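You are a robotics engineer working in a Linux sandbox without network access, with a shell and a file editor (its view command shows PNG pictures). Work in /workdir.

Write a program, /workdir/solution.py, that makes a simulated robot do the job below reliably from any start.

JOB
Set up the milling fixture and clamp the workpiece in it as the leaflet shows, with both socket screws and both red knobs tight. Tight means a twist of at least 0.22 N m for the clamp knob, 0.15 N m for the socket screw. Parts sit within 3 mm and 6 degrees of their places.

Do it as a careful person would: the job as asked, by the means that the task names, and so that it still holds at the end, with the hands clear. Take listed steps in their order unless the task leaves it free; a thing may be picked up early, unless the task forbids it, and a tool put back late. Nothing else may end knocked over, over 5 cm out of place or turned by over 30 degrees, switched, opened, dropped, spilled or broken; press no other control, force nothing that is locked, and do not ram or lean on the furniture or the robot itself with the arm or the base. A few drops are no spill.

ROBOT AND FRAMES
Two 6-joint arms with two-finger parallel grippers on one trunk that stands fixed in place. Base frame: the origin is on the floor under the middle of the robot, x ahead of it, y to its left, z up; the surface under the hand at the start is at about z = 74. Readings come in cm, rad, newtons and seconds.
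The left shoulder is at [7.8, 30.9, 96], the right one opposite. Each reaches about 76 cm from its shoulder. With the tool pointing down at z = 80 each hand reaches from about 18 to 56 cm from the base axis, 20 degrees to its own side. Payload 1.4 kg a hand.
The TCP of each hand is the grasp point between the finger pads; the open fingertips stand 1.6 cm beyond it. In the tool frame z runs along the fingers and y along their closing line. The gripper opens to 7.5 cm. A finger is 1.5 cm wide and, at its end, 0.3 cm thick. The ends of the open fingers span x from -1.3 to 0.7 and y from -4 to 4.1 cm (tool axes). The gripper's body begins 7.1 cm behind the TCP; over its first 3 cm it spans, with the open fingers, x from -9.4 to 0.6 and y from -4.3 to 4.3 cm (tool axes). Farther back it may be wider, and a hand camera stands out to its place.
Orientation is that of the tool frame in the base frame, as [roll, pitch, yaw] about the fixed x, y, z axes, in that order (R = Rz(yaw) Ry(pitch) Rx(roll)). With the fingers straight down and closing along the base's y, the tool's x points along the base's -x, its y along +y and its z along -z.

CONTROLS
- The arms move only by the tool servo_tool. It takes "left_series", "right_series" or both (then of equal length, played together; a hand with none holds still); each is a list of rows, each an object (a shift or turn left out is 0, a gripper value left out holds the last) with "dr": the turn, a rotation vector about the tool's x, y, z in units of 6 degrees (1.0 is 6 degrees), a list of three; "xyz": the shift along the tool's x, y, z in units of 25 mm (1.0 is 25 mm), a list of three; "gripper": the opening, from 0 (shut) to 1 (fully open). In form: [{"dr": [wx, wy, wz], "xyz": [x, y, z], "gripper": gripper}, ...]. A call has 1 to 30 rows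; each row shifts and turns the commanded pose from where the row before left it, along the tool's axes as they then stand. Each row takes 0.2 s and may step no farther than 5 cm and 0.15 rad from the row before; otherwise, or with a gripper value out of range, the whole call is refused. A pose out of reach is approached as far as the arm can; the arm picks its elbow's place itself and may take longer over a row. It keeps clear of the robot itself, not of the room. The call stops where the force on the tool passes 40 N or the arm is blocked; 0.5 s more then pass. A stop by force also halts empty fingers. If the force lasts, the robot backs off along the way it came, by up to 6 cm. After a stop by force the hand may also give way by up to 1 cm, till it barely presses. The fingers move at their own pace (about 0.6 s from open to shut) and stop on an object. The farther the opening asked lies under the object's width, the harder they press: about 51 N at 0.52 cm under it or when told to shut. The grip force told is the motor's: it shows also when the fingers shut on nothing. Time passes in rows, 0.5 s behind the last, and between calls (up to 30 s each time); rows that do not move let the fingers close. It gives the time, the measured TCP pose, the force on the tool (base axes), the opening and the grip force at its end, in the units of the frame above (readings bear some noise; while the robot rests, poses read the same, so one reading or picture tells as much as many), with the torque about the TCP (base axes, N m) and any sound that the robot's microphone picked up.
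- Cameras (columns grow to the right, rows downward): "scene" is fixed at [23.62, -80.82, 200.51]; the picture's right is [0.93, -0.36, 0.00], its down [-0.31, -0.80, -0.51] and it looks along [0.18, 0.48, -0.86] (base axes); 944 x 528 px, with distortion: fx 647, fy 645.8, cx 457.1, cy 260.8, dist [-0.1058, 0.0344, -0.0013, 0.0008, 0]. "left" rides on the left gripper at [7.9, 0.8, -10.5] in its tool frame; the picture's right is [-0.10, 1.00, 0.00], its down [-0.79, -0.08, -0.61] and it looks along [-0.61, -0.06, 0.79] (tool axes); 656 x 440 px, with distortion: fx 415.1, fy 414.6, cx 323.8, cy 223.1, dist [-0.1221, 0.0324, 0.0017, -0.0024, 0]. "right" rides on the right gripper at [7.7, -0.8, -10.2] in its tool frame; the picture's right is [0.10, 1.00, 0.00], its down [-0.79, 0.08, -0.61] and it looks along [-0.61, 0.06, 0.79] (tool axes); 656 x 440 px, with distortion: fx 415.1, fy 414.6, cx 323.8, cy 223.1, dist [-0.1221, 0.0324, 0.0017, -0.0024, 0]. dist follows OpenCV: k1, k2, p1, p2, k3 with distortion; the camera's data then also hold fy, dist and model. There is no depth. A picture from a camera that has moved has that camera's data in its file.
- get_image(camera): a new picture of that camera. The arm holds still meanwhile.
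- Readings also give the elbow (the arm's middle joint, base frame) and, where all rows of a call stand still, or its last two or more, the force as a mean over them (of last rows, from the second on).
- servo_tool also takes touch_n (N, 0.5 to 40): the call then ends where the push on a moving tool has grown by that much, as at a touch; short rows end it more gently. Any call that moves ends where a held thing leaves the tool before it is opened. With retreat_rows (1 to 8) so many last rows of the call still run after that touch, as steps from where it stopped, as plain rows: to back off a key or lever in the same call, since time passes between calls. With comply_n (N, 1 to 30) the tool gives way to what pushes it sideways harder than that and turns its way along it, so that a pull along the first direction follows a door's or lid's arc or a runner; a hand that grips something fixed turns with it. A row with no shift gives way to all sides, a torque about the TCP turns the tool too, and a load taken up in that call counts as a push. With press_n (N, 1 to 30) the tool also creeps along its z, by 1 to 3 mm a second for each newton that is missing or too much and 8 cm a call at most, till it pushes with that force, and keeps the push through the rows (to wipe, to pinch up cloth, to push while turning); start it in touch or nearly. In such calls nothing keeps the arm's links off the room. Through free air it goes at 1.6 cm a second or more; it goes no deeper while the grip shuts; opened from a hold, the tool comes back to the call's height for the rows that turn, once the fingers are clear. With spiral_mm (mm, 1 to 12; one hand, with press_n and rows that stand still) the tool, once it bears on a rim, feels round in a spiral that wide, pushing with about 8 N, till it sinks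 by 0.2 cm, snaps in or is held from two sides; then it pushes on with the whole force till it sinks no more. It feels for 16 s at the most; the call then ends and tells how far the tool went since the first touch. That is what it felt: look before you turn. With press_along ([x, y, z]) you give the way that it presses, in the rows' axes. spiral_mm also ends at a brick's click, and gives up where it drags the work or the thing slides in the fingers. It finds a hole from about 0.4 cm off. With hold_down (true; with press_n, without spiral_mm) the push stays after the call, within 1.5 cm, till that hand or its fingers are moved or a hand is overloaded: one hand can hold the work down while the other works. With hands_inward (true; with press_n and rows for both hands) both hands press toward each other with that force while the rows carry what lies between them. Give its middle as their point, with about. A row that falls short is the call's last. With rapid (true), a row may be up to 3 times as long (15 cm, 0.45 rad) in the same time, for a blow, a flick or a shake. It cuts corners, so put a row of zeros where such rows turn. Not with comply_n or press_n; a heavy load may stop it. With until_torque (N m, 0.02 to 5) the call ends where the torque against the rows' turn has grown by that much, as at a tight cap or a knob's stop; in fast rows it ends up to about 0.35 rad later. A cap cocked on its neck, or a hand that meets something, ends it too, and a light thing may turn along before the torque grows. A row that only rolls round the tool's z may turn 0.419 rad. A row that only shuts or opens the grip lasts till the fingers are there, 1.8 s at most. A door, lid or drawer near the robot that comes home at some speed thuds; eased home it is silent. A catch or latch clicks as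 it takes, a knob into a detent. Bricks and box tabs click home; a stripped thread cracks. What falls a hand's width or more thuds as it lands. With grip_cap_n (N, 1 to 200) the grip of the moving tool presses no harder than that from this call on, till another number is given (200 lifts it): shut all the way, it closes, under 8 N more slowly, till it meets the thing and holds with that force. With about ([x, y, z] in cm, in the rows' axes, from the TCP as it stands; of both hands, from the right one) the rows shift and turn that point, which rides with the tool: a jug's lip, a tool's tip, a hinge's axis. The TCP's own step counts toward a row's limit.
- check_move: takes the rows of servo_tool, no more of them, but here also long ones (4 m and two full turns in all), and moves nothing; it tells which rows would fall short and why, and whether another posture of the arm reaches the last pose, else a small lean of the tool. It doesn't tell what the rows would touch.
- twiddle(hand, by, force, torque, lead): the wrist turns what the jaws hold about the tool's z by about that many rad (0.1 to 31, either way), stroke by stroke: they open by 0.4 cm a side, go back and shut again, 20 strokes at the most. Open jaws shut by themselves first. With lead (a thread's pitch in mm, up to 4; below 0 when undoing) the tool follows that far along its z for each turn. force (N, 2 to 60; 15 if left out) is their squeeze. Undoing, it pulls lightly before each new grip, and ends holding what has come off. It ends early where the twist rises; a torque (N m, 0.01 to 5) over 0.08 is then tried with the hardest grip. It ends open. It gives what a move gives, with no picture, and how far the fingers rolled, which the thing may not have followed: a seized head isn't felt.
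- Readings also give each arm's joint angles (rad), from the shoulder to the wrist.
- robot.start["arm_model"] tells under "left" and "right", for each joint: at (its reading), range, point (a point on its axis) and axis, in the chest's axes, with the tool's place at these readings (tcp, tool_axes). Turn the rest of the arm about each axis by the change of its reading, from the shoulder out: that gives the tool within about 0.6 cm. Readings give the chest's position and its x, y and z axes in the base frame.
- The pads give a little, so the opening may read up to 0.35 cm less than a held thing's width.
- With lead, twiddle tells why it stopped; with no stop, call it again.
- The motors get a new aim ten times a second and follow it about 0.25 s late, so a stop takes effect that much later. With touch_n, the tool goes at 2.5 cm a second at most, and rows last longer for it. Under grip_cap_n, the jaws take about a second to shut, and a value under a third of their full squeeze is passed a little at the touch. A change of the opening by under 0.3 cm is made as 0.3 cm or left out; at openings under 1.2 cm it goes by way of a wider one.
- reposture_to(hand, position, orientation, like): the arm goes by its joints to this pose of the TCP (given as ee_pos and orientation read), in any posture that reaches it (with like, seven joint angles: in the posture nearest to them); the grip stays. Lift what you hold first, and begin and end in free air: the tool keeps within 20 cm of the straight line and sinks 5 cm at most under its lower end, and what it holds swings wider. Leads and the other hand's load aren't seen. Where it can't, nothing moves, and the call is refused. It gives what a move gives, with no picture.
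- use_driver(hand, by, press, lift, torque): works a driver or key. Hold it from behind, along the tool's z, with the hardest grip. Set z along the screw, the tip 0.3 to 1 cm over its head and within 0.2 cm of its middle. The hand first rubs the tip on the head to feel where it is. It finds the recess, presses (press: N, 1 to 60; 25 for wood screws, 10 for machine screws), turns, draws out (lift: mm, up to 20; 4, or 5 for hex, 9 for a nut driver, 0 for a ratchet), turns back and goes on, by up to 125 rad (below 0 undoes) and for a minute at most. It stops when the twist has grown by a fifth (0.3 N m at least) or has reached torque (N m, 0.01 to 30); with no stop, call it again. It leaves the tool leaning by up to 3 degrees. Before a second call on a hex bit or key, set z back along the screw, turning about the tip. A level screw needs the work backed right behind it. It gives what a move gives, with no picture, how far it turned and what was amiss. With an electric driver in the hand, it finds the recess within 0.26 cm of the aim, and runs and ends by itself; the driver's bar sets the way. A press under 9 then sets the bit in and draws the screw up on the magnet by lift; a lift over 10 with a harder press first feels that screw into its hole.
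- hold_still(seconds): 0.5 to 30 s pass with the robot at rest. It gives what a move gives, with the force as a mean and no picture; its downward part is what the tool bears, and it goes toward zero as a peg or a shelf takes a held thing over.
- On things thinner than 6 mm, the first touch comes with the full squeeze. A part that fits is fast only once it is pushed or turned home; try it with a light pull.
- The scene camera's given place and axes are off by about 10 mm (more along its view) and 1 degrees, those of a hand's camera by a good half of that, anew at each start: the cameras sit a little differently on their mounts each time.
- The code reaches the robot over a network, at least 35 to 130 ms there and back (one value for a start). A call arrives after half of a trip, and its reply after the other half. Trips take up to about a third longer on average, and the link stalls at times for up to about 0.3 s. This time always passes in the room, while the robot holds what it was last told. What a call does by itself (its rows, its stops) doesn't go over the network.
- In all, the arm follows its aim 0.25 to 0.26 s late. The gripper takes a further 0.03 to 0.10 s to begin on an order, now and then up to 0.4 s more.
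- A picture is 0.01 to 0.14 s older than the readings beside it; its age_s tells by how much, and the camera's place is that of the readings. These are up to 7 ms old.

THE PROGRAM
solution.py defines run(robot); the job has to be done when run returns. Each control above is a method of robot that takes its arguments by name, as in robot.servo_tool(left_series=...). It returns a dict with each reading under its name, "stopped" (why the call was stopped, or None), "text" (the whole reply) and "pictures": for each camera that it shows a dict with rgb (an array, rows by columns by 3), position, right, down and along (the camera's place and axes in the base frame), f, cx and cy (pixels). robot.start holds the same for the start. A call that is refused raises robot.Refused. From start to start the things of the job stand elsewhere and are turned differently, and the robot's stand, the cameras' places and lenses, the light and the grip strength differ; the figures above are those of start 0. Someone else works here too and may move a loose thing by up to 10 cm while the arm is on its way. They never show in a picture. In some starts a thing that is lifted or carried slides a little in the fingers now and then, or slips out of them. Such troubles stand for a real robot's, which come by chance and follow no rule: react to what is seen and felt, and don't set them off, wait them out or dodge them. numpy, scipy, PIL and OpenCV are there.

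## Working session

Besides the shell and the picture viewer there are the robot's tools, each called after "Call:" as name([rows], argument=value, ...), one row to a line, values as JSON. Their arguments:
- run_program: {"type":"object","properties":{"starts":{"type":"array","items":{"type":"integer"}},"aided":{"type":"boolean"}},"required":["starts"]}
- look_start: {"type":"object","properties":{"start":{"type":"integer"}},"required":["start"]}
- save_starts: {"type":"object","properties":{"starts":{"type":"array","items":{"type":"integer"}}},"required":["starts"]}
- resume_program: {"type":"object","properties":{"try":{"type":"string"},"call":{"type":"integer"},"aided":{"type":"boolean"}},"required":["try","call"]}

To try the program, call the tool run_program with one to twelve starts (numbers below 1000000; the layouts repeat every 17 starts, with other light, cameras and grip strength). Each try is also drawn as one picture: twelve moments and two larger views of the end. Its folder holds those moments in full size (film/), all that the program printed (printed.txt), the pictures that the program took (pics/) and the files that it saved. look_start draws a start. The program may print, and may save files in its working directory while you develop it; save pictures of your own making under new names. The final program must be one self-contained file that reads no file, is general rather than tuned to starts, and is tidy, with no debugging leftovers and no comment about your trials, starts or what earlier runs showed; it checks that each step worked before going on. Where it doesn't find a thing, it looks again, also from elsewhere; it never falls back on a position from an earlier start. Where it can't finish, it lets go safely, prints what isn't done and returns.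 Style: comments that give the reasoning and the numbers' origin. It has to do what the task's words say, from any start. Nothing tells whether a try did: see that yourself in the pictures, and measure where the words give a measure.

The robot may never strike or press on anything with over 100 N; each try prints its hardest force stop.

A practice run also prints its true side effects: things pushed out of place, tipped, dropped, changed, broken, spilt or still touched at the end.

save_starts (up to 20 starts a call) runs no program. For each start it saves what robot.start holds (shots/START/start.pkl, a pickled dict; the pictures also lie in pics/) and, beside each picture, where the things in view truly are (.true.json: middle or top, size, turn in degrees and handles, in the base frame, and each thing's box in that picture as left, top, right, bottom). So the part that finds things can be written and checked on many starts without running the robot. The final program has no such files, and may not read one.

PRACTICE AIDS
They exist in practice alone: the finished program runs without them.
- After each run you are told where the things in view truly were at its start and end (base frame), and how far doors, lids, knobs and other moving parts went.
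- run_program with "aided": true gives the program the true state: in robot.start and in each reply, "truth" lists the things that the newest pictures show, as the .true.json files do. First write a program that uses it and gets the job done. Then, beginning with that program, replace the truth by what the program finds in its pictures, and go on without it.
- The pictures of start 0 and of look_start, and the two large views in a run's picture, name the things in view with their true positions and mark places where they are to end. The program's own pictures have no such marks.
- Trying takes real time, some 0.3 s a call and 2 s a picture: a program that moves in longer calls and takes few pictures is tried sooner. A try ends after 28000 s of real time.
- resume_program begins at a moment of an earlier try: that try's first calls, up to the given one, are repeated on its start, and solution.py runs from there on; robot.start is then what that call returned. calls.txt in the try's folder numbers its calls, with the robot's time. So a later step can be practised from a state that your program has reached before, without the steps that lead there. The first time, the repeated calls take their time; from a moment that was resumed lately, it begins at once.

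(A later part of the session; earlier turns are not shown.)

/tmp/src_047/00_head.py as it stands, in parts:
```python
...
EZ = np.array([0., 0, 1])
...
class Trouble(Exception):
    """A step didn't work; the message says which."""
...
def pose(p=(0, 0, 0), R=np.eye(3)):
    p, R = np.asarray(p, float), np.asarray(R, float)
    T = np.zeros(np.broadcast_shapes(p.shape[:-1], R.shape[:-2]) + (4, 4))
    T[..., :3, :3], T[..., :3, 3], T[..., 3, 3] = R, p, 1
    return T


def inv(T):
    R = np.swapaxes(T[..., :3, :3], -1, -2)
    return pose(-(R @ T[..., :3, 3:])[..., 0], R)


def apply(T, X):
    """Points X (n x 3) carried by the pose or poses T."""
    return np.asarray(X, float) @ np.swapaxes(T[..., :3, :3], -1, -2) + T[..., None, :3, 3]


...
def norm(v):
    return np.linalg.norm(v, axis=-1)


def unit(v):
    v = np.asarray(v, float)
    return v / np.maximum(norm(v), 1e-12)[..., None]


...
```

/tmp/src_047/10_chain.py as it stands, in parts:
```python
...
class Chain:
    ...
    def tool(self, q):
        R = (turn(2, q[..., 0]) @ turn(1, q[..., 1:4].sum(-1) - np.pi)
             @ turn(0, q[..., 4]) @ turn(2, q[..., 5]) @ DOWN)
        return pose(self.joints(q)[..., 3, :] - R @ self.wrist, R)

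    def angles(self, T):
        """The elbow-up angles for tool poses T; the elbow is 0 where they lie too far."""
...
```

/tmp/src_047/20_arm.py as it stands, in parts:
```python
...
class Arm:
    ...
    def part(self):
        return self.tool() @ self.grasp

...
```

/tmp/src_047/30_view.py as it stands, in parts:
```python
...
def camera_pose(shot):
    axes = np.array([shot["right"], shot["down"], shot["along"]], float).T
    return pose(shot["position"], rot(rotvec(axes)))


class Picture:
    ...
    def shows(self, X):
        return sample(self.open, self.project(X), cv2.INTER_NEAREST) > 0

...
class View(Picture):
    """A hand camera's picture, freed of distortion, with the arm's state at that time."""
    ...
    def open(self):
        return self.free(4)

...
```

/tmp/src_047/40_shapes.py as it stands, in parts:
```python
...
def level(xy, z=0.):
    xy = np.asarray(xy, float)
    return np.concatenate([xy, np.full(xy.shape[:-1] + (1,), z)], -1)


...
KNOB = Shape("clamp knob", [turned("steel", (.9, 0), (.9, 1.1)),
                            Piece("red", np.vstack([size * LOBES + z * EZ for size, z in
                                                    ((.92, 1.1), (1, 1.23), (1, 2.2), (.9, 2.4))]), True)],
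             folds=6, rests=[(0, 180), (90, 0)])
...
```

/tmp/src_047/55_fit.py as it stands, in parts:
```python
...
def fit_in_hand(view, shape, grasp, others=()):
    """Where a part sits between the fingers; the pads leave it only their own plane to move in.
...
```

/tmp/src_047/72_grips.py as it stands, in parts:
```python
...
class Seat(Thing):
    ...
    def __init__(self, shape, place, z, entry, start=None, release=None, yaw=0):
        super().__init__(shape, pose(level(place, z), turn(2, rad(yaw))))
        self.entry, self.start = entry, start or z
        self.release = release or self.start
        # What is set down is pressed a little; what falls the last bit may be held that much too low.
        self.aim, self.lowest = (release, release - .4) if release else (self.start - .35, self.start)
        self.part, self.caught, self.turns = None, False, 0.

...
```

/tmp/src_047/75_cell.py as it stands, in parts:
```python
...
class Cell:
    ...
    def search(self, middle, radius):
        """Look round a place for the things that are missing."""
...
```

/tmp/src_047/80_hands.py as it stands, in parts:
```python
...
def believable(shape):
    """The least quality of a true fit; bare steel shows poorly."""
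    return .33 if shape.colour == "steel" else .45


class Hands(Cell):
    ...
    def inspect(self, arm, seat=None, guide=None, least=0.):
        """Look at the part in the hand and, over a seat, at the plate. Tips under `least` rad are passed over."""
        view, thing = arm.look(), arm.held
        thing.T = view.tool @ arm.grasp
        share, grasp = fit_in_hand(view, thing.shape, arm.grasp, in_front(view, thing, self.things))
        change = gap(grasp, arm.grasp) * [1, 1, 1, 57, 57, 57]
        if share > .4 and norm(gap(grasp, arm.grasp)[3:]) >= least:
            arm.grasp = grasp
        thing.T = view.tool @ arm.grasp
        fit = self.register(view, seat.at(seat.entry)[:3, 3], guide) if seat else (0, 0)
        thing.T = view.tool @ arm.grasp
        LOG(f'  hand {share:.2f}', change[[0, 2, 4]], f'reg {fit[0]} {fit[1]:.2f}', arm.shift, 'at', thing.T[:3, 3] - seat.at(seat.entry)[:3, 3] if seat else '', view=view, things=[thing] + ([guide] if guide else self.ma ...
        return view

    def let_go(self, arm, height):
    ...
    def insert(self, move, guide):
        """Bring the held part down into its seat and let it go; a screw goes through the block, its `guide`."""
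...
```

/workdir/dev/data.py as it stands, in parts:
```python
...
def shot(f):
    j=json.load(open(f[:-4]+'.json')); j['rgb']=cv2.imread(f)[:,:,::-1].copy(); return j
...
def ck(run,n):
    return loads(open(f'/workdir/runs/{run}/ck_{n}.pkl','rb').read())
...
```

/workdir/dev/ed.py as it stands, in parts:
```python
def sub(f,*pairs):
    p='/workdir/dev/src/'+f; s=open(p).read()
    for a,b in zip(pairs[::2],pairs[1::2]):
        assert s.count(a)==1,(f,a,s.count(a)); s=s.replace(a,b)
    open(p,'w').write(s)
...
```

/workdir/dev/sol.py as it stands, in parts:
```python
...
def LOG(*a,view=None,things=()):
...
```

View /workdir/v/b.png

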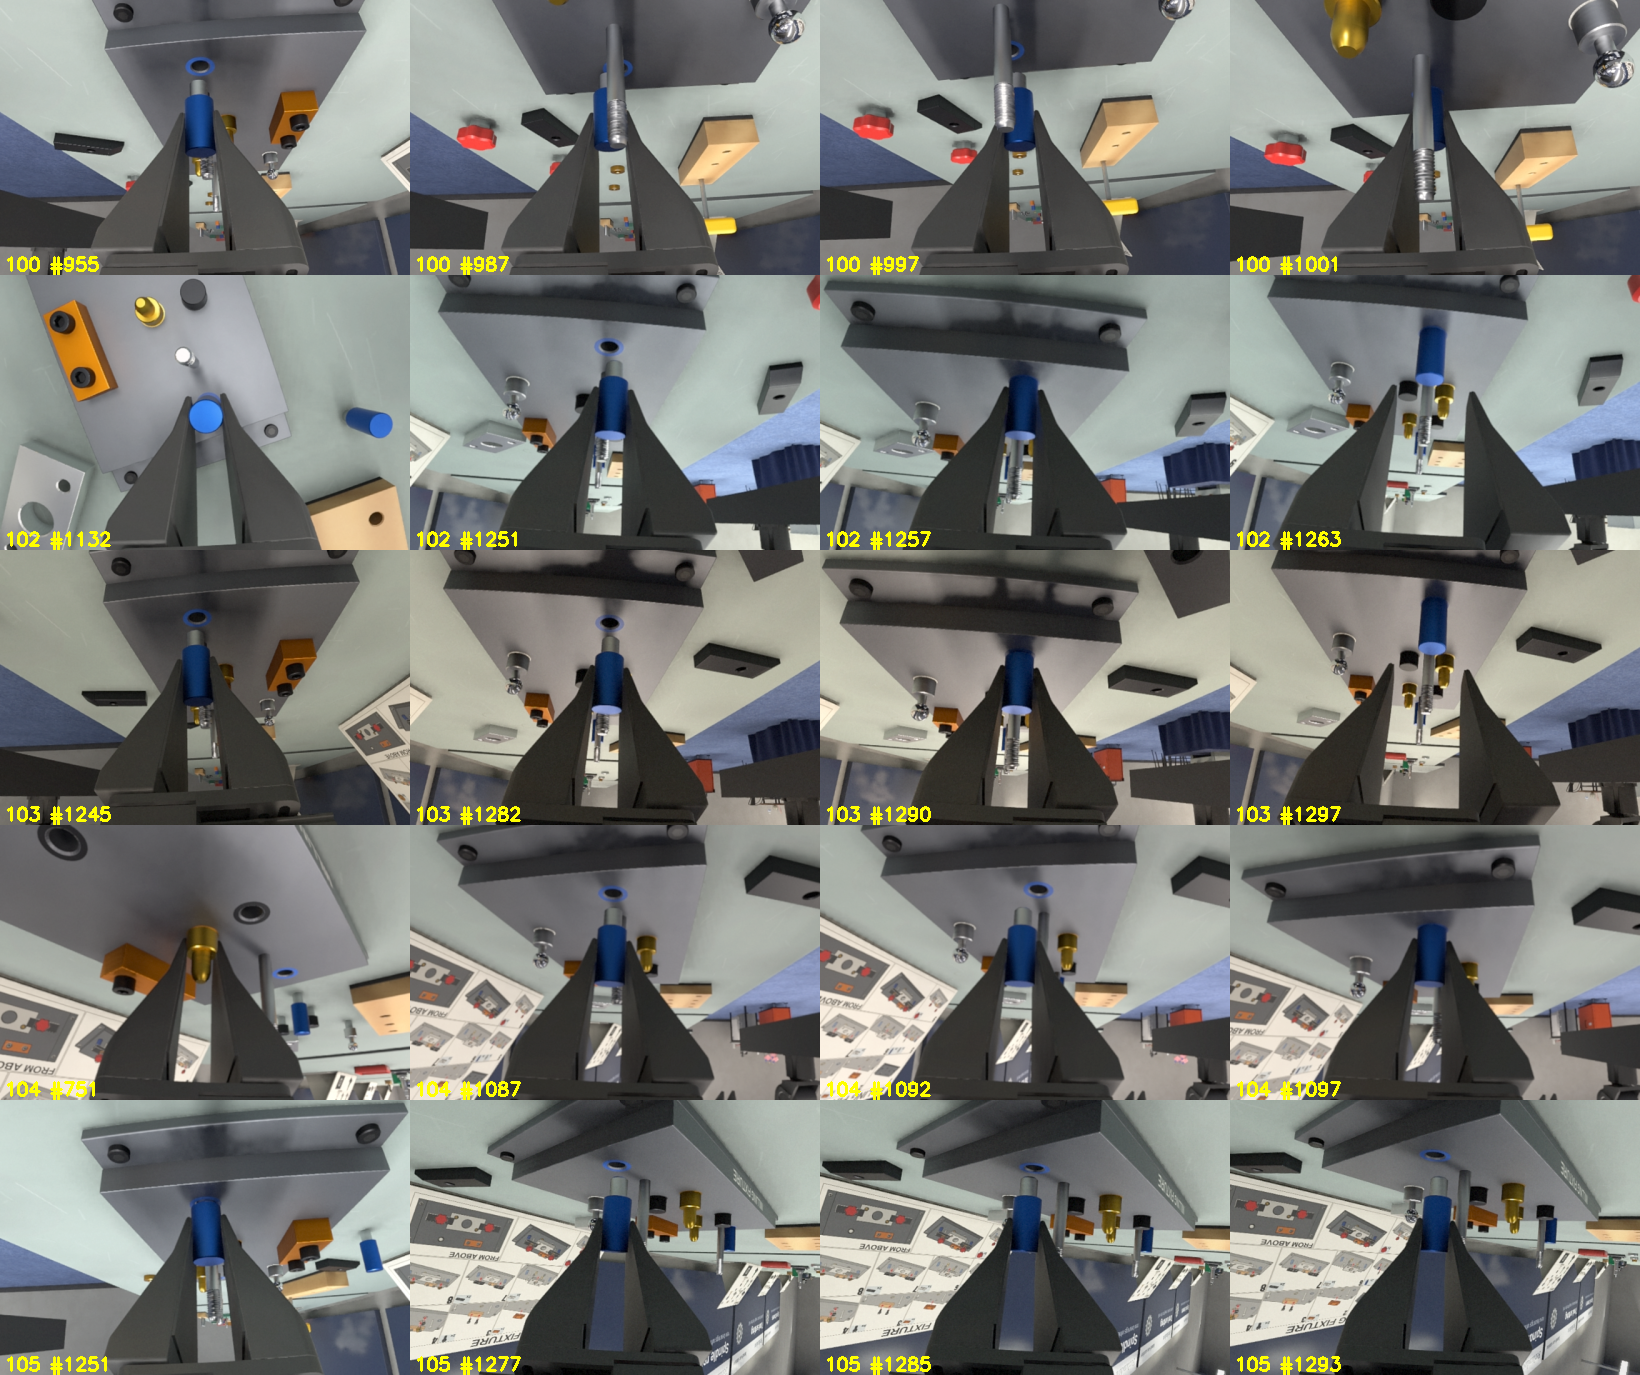

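View /workdir/v/a.png

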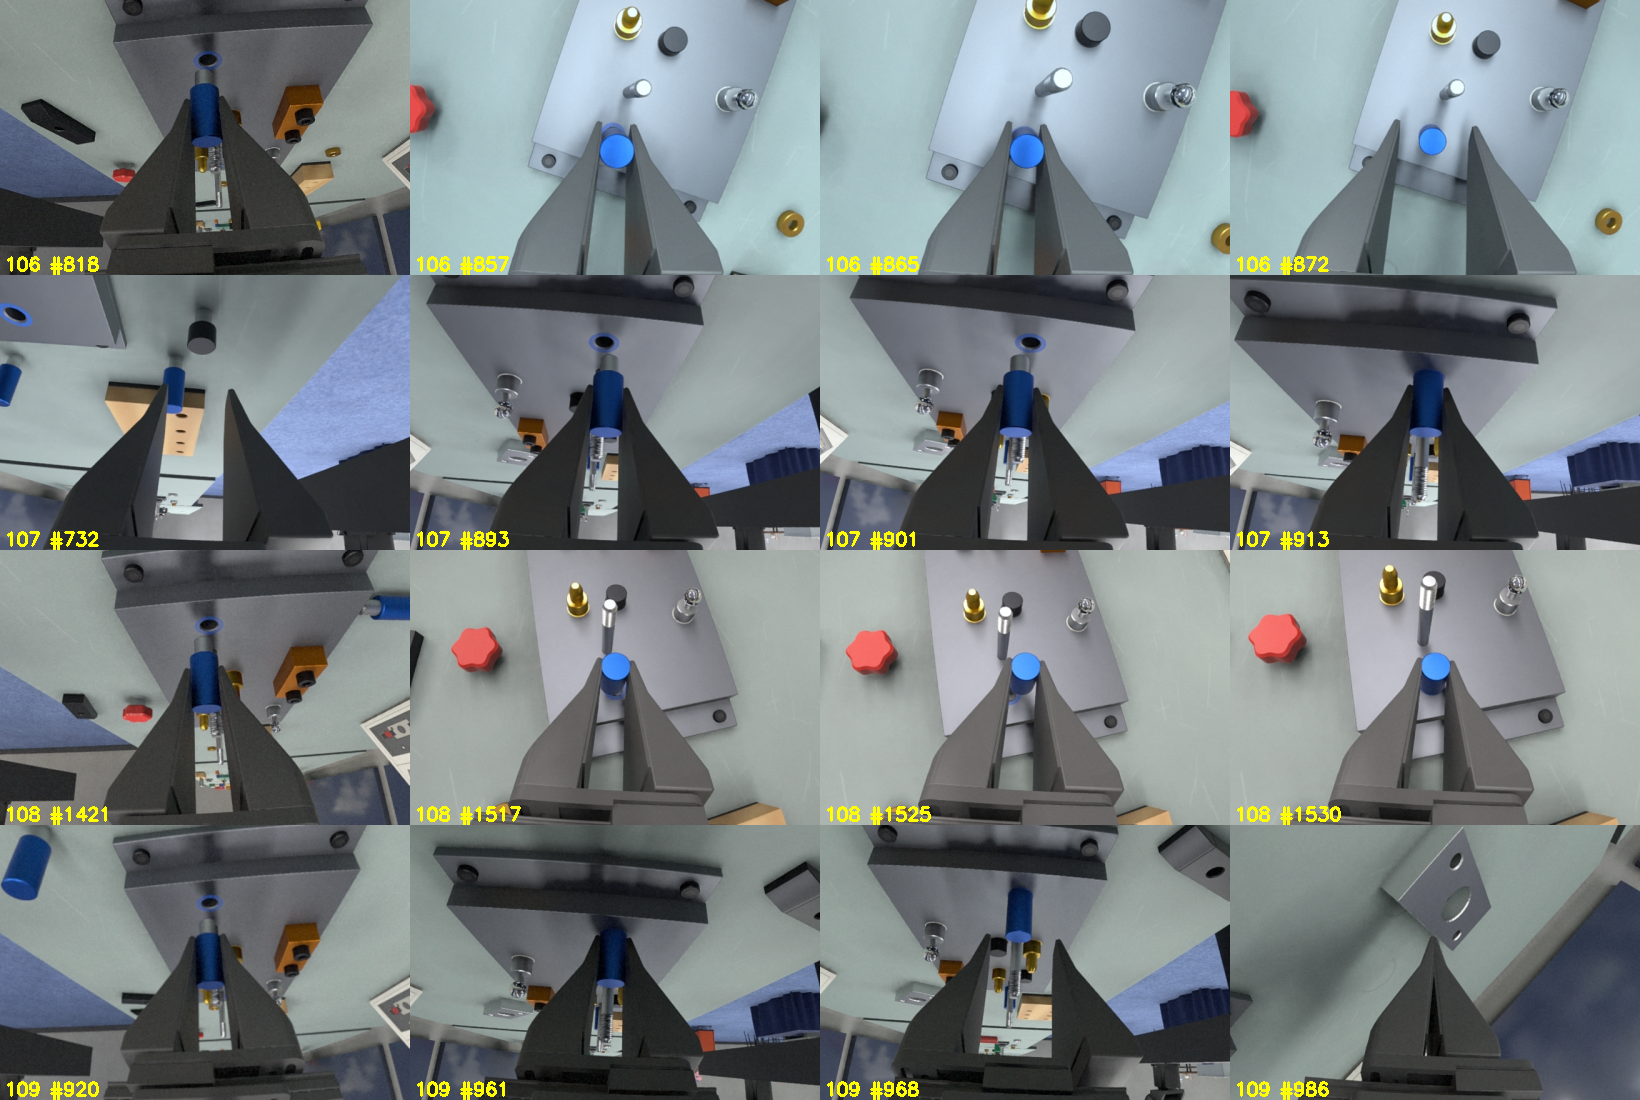

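```bash
cd /workdir && cat > dev/t65.py <<'EOF'
import glob,re,collections,numpy as np
S=collections.defaultdict(list)
for d in sorted(glob.glob('runs/039_*')+glob.glob('runs/04[1-6]_*')):
    try: L=open(d+'/dev.txt').read().split('\n')
    except: continue
    name=None;first=False
    for l in L:
        m=re.search(r' sight (.*?) (left|right) ',l)
        if m: name=m.group(1)
        m=re.search(r'grip miss.*opening ([\d.]+)',l)
        if m: first=True; op=float(m.group(1))
        m=re.search(r'  hand ([\d.]+) .*ERR\[(.*?)\] y(-?\d+) t(\d+) #(\d+)',l)
        if m and first:
            first=False; e=np.array([float(x) for x in m.group(2).split()])
            S[name].append((float(m.group(1)),np.linalg.norm(e),int(m.group(4)),op,d[5:].replace('_start','/')+':'+m.group(5)))
for k,v in S.items():
    s=np.array([x[0] for x in v]); print(k,len(v),'zero',(s==0).sum(),'pct 2,10,50',np.percentile(s[s>0],[2,10,50]).round(2))
    for x in sorted(v)[:40]:
        if 0<x[0]<.45: print('    %.2f err %.2f t%d o%.2f %s'%x)
EOF
python3 dev/t65.py; for r in runs/04[1-6]_start{16,33,50,67,84} runs/039_start{16,33,50,67,84}; do [ -f $r/dev.txt ] && echo $r && grep -E "sight clamp|slid|TROUBLE" $r/dev.txt | awk '/sight clamp/{f=1} f' | sed 's/0\./\./g; s/  */ /g' | cut -c1-150; done
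```

```text
setting block 97 zero 0 pct 2,10,50 [0.64 0.77 0.9 ]
    0.13 err 2.76 t21 o2.35 039/51:21
socket screw 203 zero 64 pct 2,10,50 [0.23 0.41 0.69]
shoulder pin 78 zero 0 pct 2,10,50 [0.42 0.57 0.7 ]
    0.41 err 0.11 t1 o1.43 041/60:34
    0.41 err 0.82 t8 o1.47 041/62:32
    0.43 err 0.67 t9 o1.46 043/79:29
rest button 91 zero 18 pct 2,10,50 [0.47 0.58 0.72]
    0.44 err 0.15 t90 o1.44 042/70:38
tooling ball 42 zero 1 pct 2,10,50 [0.33 0.47 0.6 ]
    0.28 err 1.26 t1 o1.48 042/71:39
    0.34 err 1.66 t1 o1.45 046/94:41
heel post 86 zero 21 pct 2,10,50 [0.6  0.78 0.89]
workpiece 37 zero 0 pct 2,10,50 [0.49 0.59 0.66]
    0.43 err 0.39 t3 o5.57 041/62:69
strap clamp 84 zero 0 pct 2,10,50 [0.59 0.67 0.79]
    0.42 err 0.60 t1 o2.35 043/73:67
washer 76 zero 0 pct 2,10,50 [0.62 0.67 0.73]
clamp knob 74 zero 0 pct 2,10,50 [0.6  0.64 0.72]
runs/042_start67
2009 3312 sight clamp knob right cost 1.8 r0 lean 30 q [.76 .76 .43] off [.13 .03 .08] ERR[ .18 -.14 .08] y-136 t0 #123
2207 3706 sight clamp knob right slide 21.7 lean 50 q [.8 .8 .33] off [.35 . .02] ERR[ .42 -.06 .02] y21 t0 #127
2214 3722 slid [-1.75 1.75 . ] [-1.8 1.66 .05] [ 2.9 .8 -1.4] want [ 16.26 -16.16] .00
2218 3727 sight clamp knob right slide 21.7 lean 50 q [ .04 .01 -.01] off [ 4.41 -3.06 .72] ERR[-5.42 4.08 .72] y-9 t0 #128
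2240 3763 sight clamp knob right cost 12.9 r0 lean 54 q [.77 .77 .33] off [ .12 . -.04] ERR[ .14 .04 -.04] y-9 t0 #129
99999 CPU 643 rss 550 route:36/198 send:9/1510 viewpoints:2/33 match_holes:1/43 solve:1/4 find_leaflet:3/1 LOG:5/394 survey:64/6 checkpoint:0/25 sourc
runs/046_start84
1210 2033 sight clamp knob right cost 1.8 r0 lean 30 q [.76 .75 .41] off [ .07 -.18 .15] ERR[ .15 -.05 .15] y-136 t0 #82
1405 2416 sight clamp knob right slide 21.7 lean 49 q [.77 .77 .34] off [ .18 -.04 .04] ERR[.39 .09 .04] y21 t0 #86
1412 2433 slid [-1.75 1.75 . ] [-1.56 1.51 .15] [ 1.9 -.4 -1.3] want [ 16.41 -15.97] .00
1416 2437 sight clamp knob right slide 21.7 lean 51 q [.05 .01 .01] off [ 4.24 -3.2 .71] ERR[-5.45 4.03 .71] y-12 t0 #87
1438 2474 sight clamp knob right cost 13.4 r0 lean 53 q [.7 .7 .36] off [.08 .1 .01] ERR[.09 .11 .01] y-12 t0 #88
99999 CPU 168 rss 408 route:21/110 send:6/1051 viewpoints:1/17 match_holes:1/44 solve:1/4 find_leaflet:4/1 LOG:4/265 survey:63/2 checkpoint:0/23 sourc
runs/039_start50
1089 1919 sight clamp knob right cost 1.9 r0 lean 29 q [.65 .65 .32] off [ .19 -.07 .2 ] ERR[ .25 -.1 .2 ] y-136 t0 #72
1276 2315 sight clamp knob right slide 22.5 lean 48 q [.74 .74 .32] off [ .12 -.08 .01] ERR[.51 .07 .01] y21 t0 #76
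1290 2341 slid [-1.75 1.75 . ] [-1.79 1.18 -.16] [ 2.3 .2 -1.8] want [ 16.6 -15.95] .00
1313 2381 sight clamp knob right cost 13.9 r0 lean 54 q [.72 .72 .31] off [.02 .07 .08] ERR[.24 .16 .08] y-11 t0 #77
99999 CPU 157 rss 402 route:22/113 send:7/988 viewpoints:1/14 match_holes:1/42 solve:1/4 find_leaflet:2/1 LOG:4/241 survey:36/3 checkpoint:0/22 source
```

```bash
cd /workdir && cat dev/src/72_grips.py | sed -n 1,102p
```

```text
# --------------------------------------------------------------------------- ways to hold a part

class Grips:
    """Ways to pinch a shape across one width: tool poses in the shape's frame, and their costs.

    The pads close along the y axis of `frame` and touch the shape within the ranges `x` and
    `z` there. The wider the touch is spread, the better the grip resists twisting.
    """

    def __init__(self, shape, width, x, z, frame=np.eye(4), extra=0):
        self.shape, self.width = shape, width
        touch = corners(np.linspace(*x, int((x[1] - x[0]) / .2) + 1), [0], np.linspace(*z, 13))
        anchors = corners(np.linspace(*x, int((x[1] - x[0]) / 1.6) // 2 * 2 + 3)[1:-1], [0], [max(np.mean(z), z[1] - .8)])
        self.top = z[1]
        steepest = 180 if len(shape.rests) > 1 and shape.folds in (0, 6) else 66
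        R = turn(1, rad(np.arange(-steepest, min(steepest + 1, 180), 6.))) @ DOWN
        if shape.folds == 1 or width == shape.height:       # no twin has the camera on the other side
            R = np.concatenate([R, turn(2, np.pi) @ R])
        # The anchor lies on the finger's last 1.3 cm.
        spots = corners((-.5, -.25, 0, .25, .5) if x[1] - x[0] < 1 else (-.4, 0, .4), [0], (1.45, 1.3, 1.1, .9, .6, .3))
        poses = (pose(anchors[:, None, None], R[:, None]) @ pose(-spots)).reshape(-1, 4, 4)
        on = apply(inv(poses), touch)
        inside = np.min([1.6 - on[..., 2], on[..., 2] + 1, FINGER_EDGE - on[..., 0], (on[..., 0] - on[..., 2] + 2.3) * .7], 0)
        weight = np.clip(inside / .3, 0, 1) + 1e-6
        middle = weight @ touch / weight.sum(1)[:, None]
        spread = np.sqrt((weight * norm(touch - middle[:, None]) ** 2).sum(1) / weight.sum(1))
        hanging = abs(middle[:, 0])
        cost = extra + (.5 + (.03 + shape.grams / 1500) * hanging) / (spread + .05) + 1 - np.minimum(weight.sum(1) / 12, 1)
        good = (spread > .09) & (weight.sum(1) > 3)
        self.poses, self.costs = frame @ poses[good], cost[good]


ACROSS = turn(2, np.pi / 2)
ALL_GRIPS = [*(Grips(shape, 1.6, (0, 0), (1.2, 2.4)) for shape in (BUTTON, PIN, BALL)),
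             Grips(POST, 1.6, (0, 0), (1.2, 4.2)), Grips(PIN, 1, (0, 0), (2.4, 3.4), extra=2),
             Grips(SCREW, 1.3, (0, 0), (2.2, 3)), Grips(WASHER, 2.2, (0, 0), (0, .8)),
             Grips(KNOB, 3.2, (-.8, .8), (1.2, 2.2)), Grips(STRAP, 2.4, (-4.1, 3.1), (0, 1.2)),
             Grips(BLOCK, 2.4, (-3, 3), (0, 1.6)), Grips(BLOCK, 6, (-1.2, 1.2), (0, 1.6), pose(R=ACROSS)),
             Grips(WORKPIECE, 5.6, (-5.6, 5.6), (0, 1.8)),
             # What lies across the arm's way can be taken by its two ends.
             *(Grips(shape, shape.height, (-.2, .2), (-.25, .25), pose(shape.middle, shape.rests[1].T @ ACROSS), extra=1)
               for shape in (SCREW, BUTTON, PIN, POST, BALL))]
GRIPS = {shape: [grips for grips in ALL_GRIPS if grips.shape is shape] for shape in PARTS}


def twins(shape, T):
    """The poses that look like T. For a round thing that lies, the two with its y axis level."""
    if shape.folds or abs(T[2, 2]) > .9:
        count = shape.folds or 24
        return T @ pose(R=turn(2, np.arange(count) * 2 * np.pi / count))
    return T @ pose(R=turn(2, np.arctan2(T[2, 1], T[2, 0]) + np.array([0, np.pi])))


def cramp(arm, tools, balls, things):
    """The cost of too little room. The fingertips may come close to what lies flat under them."""
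    X, radii = arm_balls(arm, arm.angles(tools), balls)
    tips = np.r_[balls[:, 2] > .9, np.zeros(len(radii) - len(balls), bool)]
    body = clearance(X[:, ~tips], radii[~tips], things, TABLE, 1.)
    under = clearance(X[:, tips], radii[tips], things, TABLE, .4)
    beside = clearance(X[:, tips] + .3 * EZ, radii[tips], things, TABLE, .7)
    room = np.minimum(body + .15, beside + .3)
    return np.where((np.minimum(body, under) > .04) & (beside > .12), 1.5 * (1 / np.maximum(room, .1) - 1) + .05 / np.maximum(under, .04), np.inf)


def stances(arm, grips, T, gape, things, rises, care=0.):
    """For each grip, the least cost of holding the part at T, and the twin of T that has it.

    The hand must have room there and `rises` over it, with the fingers up to `gape` wider
    than the part. The cost is infinite where it hasn't, and grows near limits and obstacles.
    Without `things` only the table counts, which is much quicker. An elbow that is bent by
    less than 0.7 rad aims poorly, which counts by `care`.
    """
    copies = twins(grips.shape, T)
    tools = copies[:, None] @ grips.poses
    balls = hand_balls(min(grips.width + gape, FULL_OPENING), grips.width)
    upward = tools[:1 if abs(T[2, 2]) > .999 else None, :, 2]
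    low = (upward[..., :3] @ balls[:, :3].T - balls[:, 3]).min(-1) + upward[..., 3] - TABLE
    cost = np.full(tools.shape[:2], np.inf)
    twin, grip = np.nonzero((abs(tools[..., 2, 1]) < .46) & (low > .04))
    angles = np.array([arm.angles(shifted(tools[twin, grip], rise * EZ)) for rise in rises])
    slack, stretch = arm.slack(angles).min(0), np.maximum(.7 - angles[0, :, 2], 0)
    cost[twin, grip] = np.where(slack > .04, .12 / np.maximum(slack, .04), np.inf) + care * (stretch / .2) ** 2
    for failed in arm.failures:
        cost += 1.5 * (norm((tools - failed)[..., :3, :].reshape(*cost.shape, 12) * np.tile([1, 1, 1, .1], 3)) < .45)
    # From less than 28 degrees above, the camera tells distances poorly.
    cost += (np.maximum(.47 - tools[..., 2, :3] @ unit(arm.eye[:3, 3] - 1.3 * EZ), 0) / .2) ** 2
    if things is None:
        cost += .05 / np.clip(low, .04, .4)
        return cost.min(0), copies[cost.argmin(0)]
    # Clearance takes the longest to work out: each grip's twins are tried best first, till one has room.
    best, chosen, every = np.full(cost.shape[1], np.inf), np.zeros(cost.shape[1], int), np.arange(cost.shape[1])
    for twin in cost.argsort(0):
        grip = np.nonzero(cost[twin, every] < best - .5)[0]
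        if len(grip):
            twin = twin[grip]
            total = cost[twin, grip] + np.max([cramp(arm, shifted(tools[twin, grip], rise * EZ), balls, things)
                                               for rise in rises], 0)
            better = total < best[grip]
            best[grip[better]], chosen[grip[better]] = total[better], twin[better]
    return best, copies[chosen]
```

```bash
cd /workdir && cat >> dev/t65.py <<'EOF'
print('screws')
for x in sorted(S['socket screw']):
    if 0<x[0]<.5: print('    %.2f err %.2f t%d o%.2f %s'%x)
print('large errors that passed')
for k,v in S.items():
    for x in v:
        if (x[0]>=.45 or x[0]==0) and (x[1]>.7 and x[1]<5): print('   ',k,'%.2f err %.2f t%d o%.2f %s'%x)
EOF
python3 dev/t65.py | sed -n '/^screws/,$p'; cat runs/039_*/dev.txt runs/04[1-6]_*/dev.txt | grep -o "TROUBLE.*" | sed 's/\[.*//' | sort | uniq -c | sort -rn | head -30
```

```text
screws
    0.08 err 1.41 t82 o1.34 046/86:33
    0.08 err 1.43 t80 o1.30 046/85:15
    0.22 err 40.29 t0 o2.88 041/57:45
    0.23 err 0.20 t82 o2.96 039/52:15
    0.23 err 18.79 t0 o1.20 043/73:19
    0.27 err 0.26 t82 o2.97 042/69:23
    0.33 err 0.11 t4 o1.13 039/52:19
    0.38 err 0.34 t180 o1.20 039/49:111
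    0.38 err 30.13 t0 o2.93 046/97:43
    0.39 err 0.31 t180 o1.17 039/49:125
    0.39 err 0.37 t180 o1.20 039/49:133
    0.40 err 0.38 t179 o1.17 039/49:123
    0.41 err 0.29 t180 o1.16 039/49:119
    0.41 err 0.31 t180 o1.16 039/49:113
    0.41 err 0.33 t180 o1.20 039/49:131
    0.41 err 0.34 t179 o1.16 039/49:121
    0.41 err 0.37 t180 o1.16 039/49:117
    0.42 err 0.32 t180 o1.16 039/49:139
    0.42 err 0.33 t180 o1.16 039/49:141
    0.42 err 0.33 t180 o1.20 039/49:135
    0.42 err 0.34 t179 o1.20 039/49:129
    0.43 err 0.29 t180 o1.16 039/49:105
    0.43 err 0.32 t180 o1.19 039/49:109
    0.43 err 0.35 t180 o1.14 039/49:107
    0.44 err 0.26 t180 o1.16 039/49:127
    0.44 err 0.33 t179 o1.16 039/49:137
    0.44 err 16.94 t0 o2.89 041/63:27
    0.45 err 0.37 t180 o1.16 039/49:115
    0.46 err 0.30 t180 o1.14 039/49:143
    0.47 err 0.33 t179 o1.14 039/49:103
    0.47 err 0.45 t179 o1.14 039/49:145
    0.48 err 66.79 t81 o1.15 041/62:8
    0.49 err 0.33 t4 o1.03 039/48:7
    0.49 err 0.35 t180 o1.14 039/49:147
large errors that passed
    socket screw 0.83 err 4.99 t0 o1.16 043/72:14
    socket screw 0.73 err 4.92 t0 o1.17 043/79:19
    socket screw 0.82 err 4.84 t0 o1.16 044/77:74
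    socket screw 0.66 err 4.85 t6 o1.04 045/80:15
    socket screw 0.68 err 4.90 t0 o1.15 046/94:18
    socket screw 0.81 err 4.98 t0 o1.16 046/97:45
    socket screw 0.80 err 4.95 t0 o1.17 046/99:18
    rest button 0.47 err 0.95 t1 o1.46 046/88:39
    heel post 0.00 err 0.89 t180 o1.46 042/74:90
    heel post 0.63 err 0.71 t180 o1.47 042/74:100
    heel post 0.45 err 0.94 t179 o1.47 042/74:117
    strap clamp 0.52 err 0.72 t1 o2.35 046/94:85
    washer 0.50 err 1.42 t10 o2.37 042/74:159
     25 TROUBLE the hand doesn't settle over its aim
     16 TROUBLE the socket screw won't go in
     10 TROUBLE the setting block doesn't stay in its place
      7 TROUBLE travel stopped
      7 TROUBLE the socket screw slipped out of the fingers
      7 TROUBLE the rest button won't go in
      6 TROUBLE the setting block won't go in
      6 TROUBLE the setting block slipped out of the fingers
      5 TROUBLE the heel post won't go in
      4 TROUBLE the rest button slipped out of the fingers
      3 TROUBLE the tooling ball slipped out of the fingers
      3 TROUBLE a place can't be looked at
      2 TROUBLE the strap clamp slipped out of the fingers
      2 TROUBLE the socket screw is held askew
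      2 TROUBLE the socket screw doesn't catch its thread
      2 TROUBLE the heel post slipped out of the fingers
      2 TROUBLE the clamp knob won't go in
      1 TROUBLE the workpiece slipped out of the fingers
      1 TROUBLE the washer won't go in
      1 TROUBLE the tooling ball won't go in
      1 TROUBLE the tooling ball is held askew
      1 TROUBLE the strap clamp won't go in
      1 TROUBLE the socket screw isn't tight
      1 TROUBLE the shoulder pin won't go in
      1 TROUBLE the hand met something on its way
      1 TROUBLE the arm doesn't reach that far
```

```bash
cd /workdir && grep -n "inspect(" dev/src/*.py | cut -c1-140; cat > dev/t66.py <<'EOF'
import glob,re,collections,numpy as np
S=collections.defaultdict(list)
for d in sorted(glob.glob('runs/039_*')+glob.glob('runs/04[1-6]_*')):
    try: L=open(d+'/dev.txt').read().split('\n')
    except: continue
    name=None
    for l,nx in zip(L,L[1:]):
        m=re.search(r' sight (.*?) (left|right) ',l)
        if m: name=m.group(1)
        m=re.search(r'  hand ([\d.]+) .*ERR\[(.*?)\] y(-?\d+) t(\d+) #(\d+)',l)
        if m and 'poise' in nx and name!='socket screw':
            e=np.array([float(x) for x in m.group(2).split()])
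            S[name].append((float(m.group(1)),np.linalg.norm(e),int(m.group(4)),d[5:].replace('_start','/')+':'+m.group(5)))
for k,v in S.items():
    print(k,len(v),' | '.join('%.2f e%.2f t%d %s'%x for x in sorted(v) if 0<x[0]<(.38 if k in('workpiece','tooling ball') else .5)))
EOF
python3 dev/t66.py
```

```text
dev/src/80_hands.py:176:    def inspect(self, arm, seat=None, guide=None, least=0.):
dev/src/80_hands.py:203:        self.inspect(arm)
dev/src/80_hands.py:217:            self.inspect(arm, seat, guide)
dev/src/80_hands.py:249:        self.inspect(arm)
dev/src/80_hands.py:278:            self.inspect(arm, seat, least=.12)      # with the shank hidden, its fit is 4 degrees unsure
dev/src/80_hands.py:287:            self.inspect(arm, seat)
setting block 131 0.13 e2.76 t21 039/51:21
shoulder pin 110 0.41 e0.11 t1 041/60:34 | 0.41 e0.82 t8 041/62:32 | 0.43 e0.67 t9 043/79:29 | 0.43 e0.69 t7 041/62:33
rest button 154 0.43 e0.92 t3 046/88:40 | 0.47 e0.95 t2 046/88:42 | 0.47 e0.95 t1 046/88:39 | 0.48 e0.46 t2 039/54:78 | 0.49 e0.20 t0 042/67:77
tooling ball 67 0.24 e1.59 t7 046/94:43 | 0.30 e1.49 t6 046/94:46 | 0.30 e1.59 t6 046/94:44 | 0.34 e1.58 t3 046/94:45 | 0.34 e1.62 t4 046/94:42 | 0.34 e1.66 t1 046/94:41
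heel post 168 0.45 e0.94 t179 042/74:117
workpiece 50 
strap clamp 116 0.42 e0.60 t1 043/73:67 | 0.44 e0.71 t2 043/73:71 | 0.45 e0.62 t2 043/73:68 | 0.45 e0.63 t2 043/73:72 | 0.45 e0.65 t3 043/73:69 | 0.47 e0.65 t2 043/73:73 | 0.49 e0.66 t2 043/73:70
washer 98 0.43 e1.21 t3 042/74:160
clamp knob 89 
```

```bash
cd /workdir && cat > /tmp/e.py <<'EOF'
import sys; sys.path.insert(0,'dev')
from ed import *
sub('80_hands.py','''        """Look at the part in the hand and, over a seat, at the plate. Tips under `least` rad are passed over."""
''','''        """Look at the part in the hand and, over a seat, at the plate. Tips under `least` rad are passed over.

        Gives the share of the part's edges that agree, or 0 if too little of it shows.
        """
''',"""[thing] + ([guide] if guide else self.marks if seat else []))
        return view
""","""[thing] + ([guide] if guide else self.marks if seat else []))
        return share
""",'''            self.inspect(arm, seat, guide)
            before = arm.part()
''','''            share = self.inspect(arm, seat, guide)
            # Let go askew, it would fall and roll. A screw's fit is often poor; so may any be in bad light.
            if 0 < share < believable(seat.shape) and not guide and seat.doubts < 2:
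                seat.doubts += 1
                raise Trouble(f"the {seat.shape.name} is held askew")
            before = arm.part()
''')
sub('72_grips.py',"self.part, self.caught, self.turns = None, False, 0.","self.part, self.caught, self.turns, self.doubts = None, False, 0., 0")
EOF
python3 /tmp/e.py; dev/build.sh dev/rec.py dev/e13.py; ls runs/046_start84/ck_*; cat > dev/t67.py <<'EOF'
from data import *
import glob
n=sorted(int(f.split('_')[-1][:-4]) for f in glob.glob('runs/046_start84/ck_*'))[-3]
c=ck('046_start84',n); arm=c.arms[0]
for k in (2279,2287):
    s=shot(f'runs/047_start101/pics/{k}_right.png')
    arm.reading=arm.aim=arm.chain.angles(camera_pose(s)@inv(arm.given_eye)); arm.opening=3.1
    v=View(arm,s); tool=v.tool; out=[]
    for z in (1.45,1.1,.6,.3):
        y=unit(level(tool[:2,1])); R=np.c_[np.cross(y,EZ),y,EZ]
        T=pose(apply(tool,[[0,0,z]])[0]-1.7*EZ,R)
        out.append(fit_in_hand(v,KNOB,inv(tool)@T)[0])
    print(k,np.round(out,2))
EOF
python3 dev/t67.py
```

```text
runs/046_start84/ck_1012.pkl
runs/046_start84/ck_1061.pkl
runs/046_start84/ck_1105.pkl
runs/046_start84/ck_1144.pkl
runs/046_start84/ck_1204.pkl
runs/046_start84/ck_1240.pkl
runs/046_start84/ck_1399.pkl
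runs/046_start84/ck_1468.pkl
runs/046_start84/ck_148.pkl
runs/046_start84/ck_1629.pkl
runs/046_start84/ck_200.pkl
runs/046_start84/ck_331.pkl
runs/046_start84/ck_382.pkl
runs/046_start84/ck_411.pkl
runs/046_start84/ck_557.pkl
runs/046_start84/ck_728.pkl
runs/046_start84/ck_758.pkl
runs/046_start84/ck_801.pkl
runs/046_start84/ck_836.pkl
runs/046_start84/ck_867.pkl
runs/046_start84/ck_909.pkl
runs/046_start84/ck_943.pkl
runs/046_start84/ck_976.pkl
2279 [0.17 0.17 0.1  0.1 ]
2287 [0.35 0.34 0.22 0.25]
```

```bash
cd /workdir && cp -r dev/src /tmp/src_048 && cp /tmp/final_047.py dev/final_047.py && grep -c "LOG(" solution.py
```

```text
32
```

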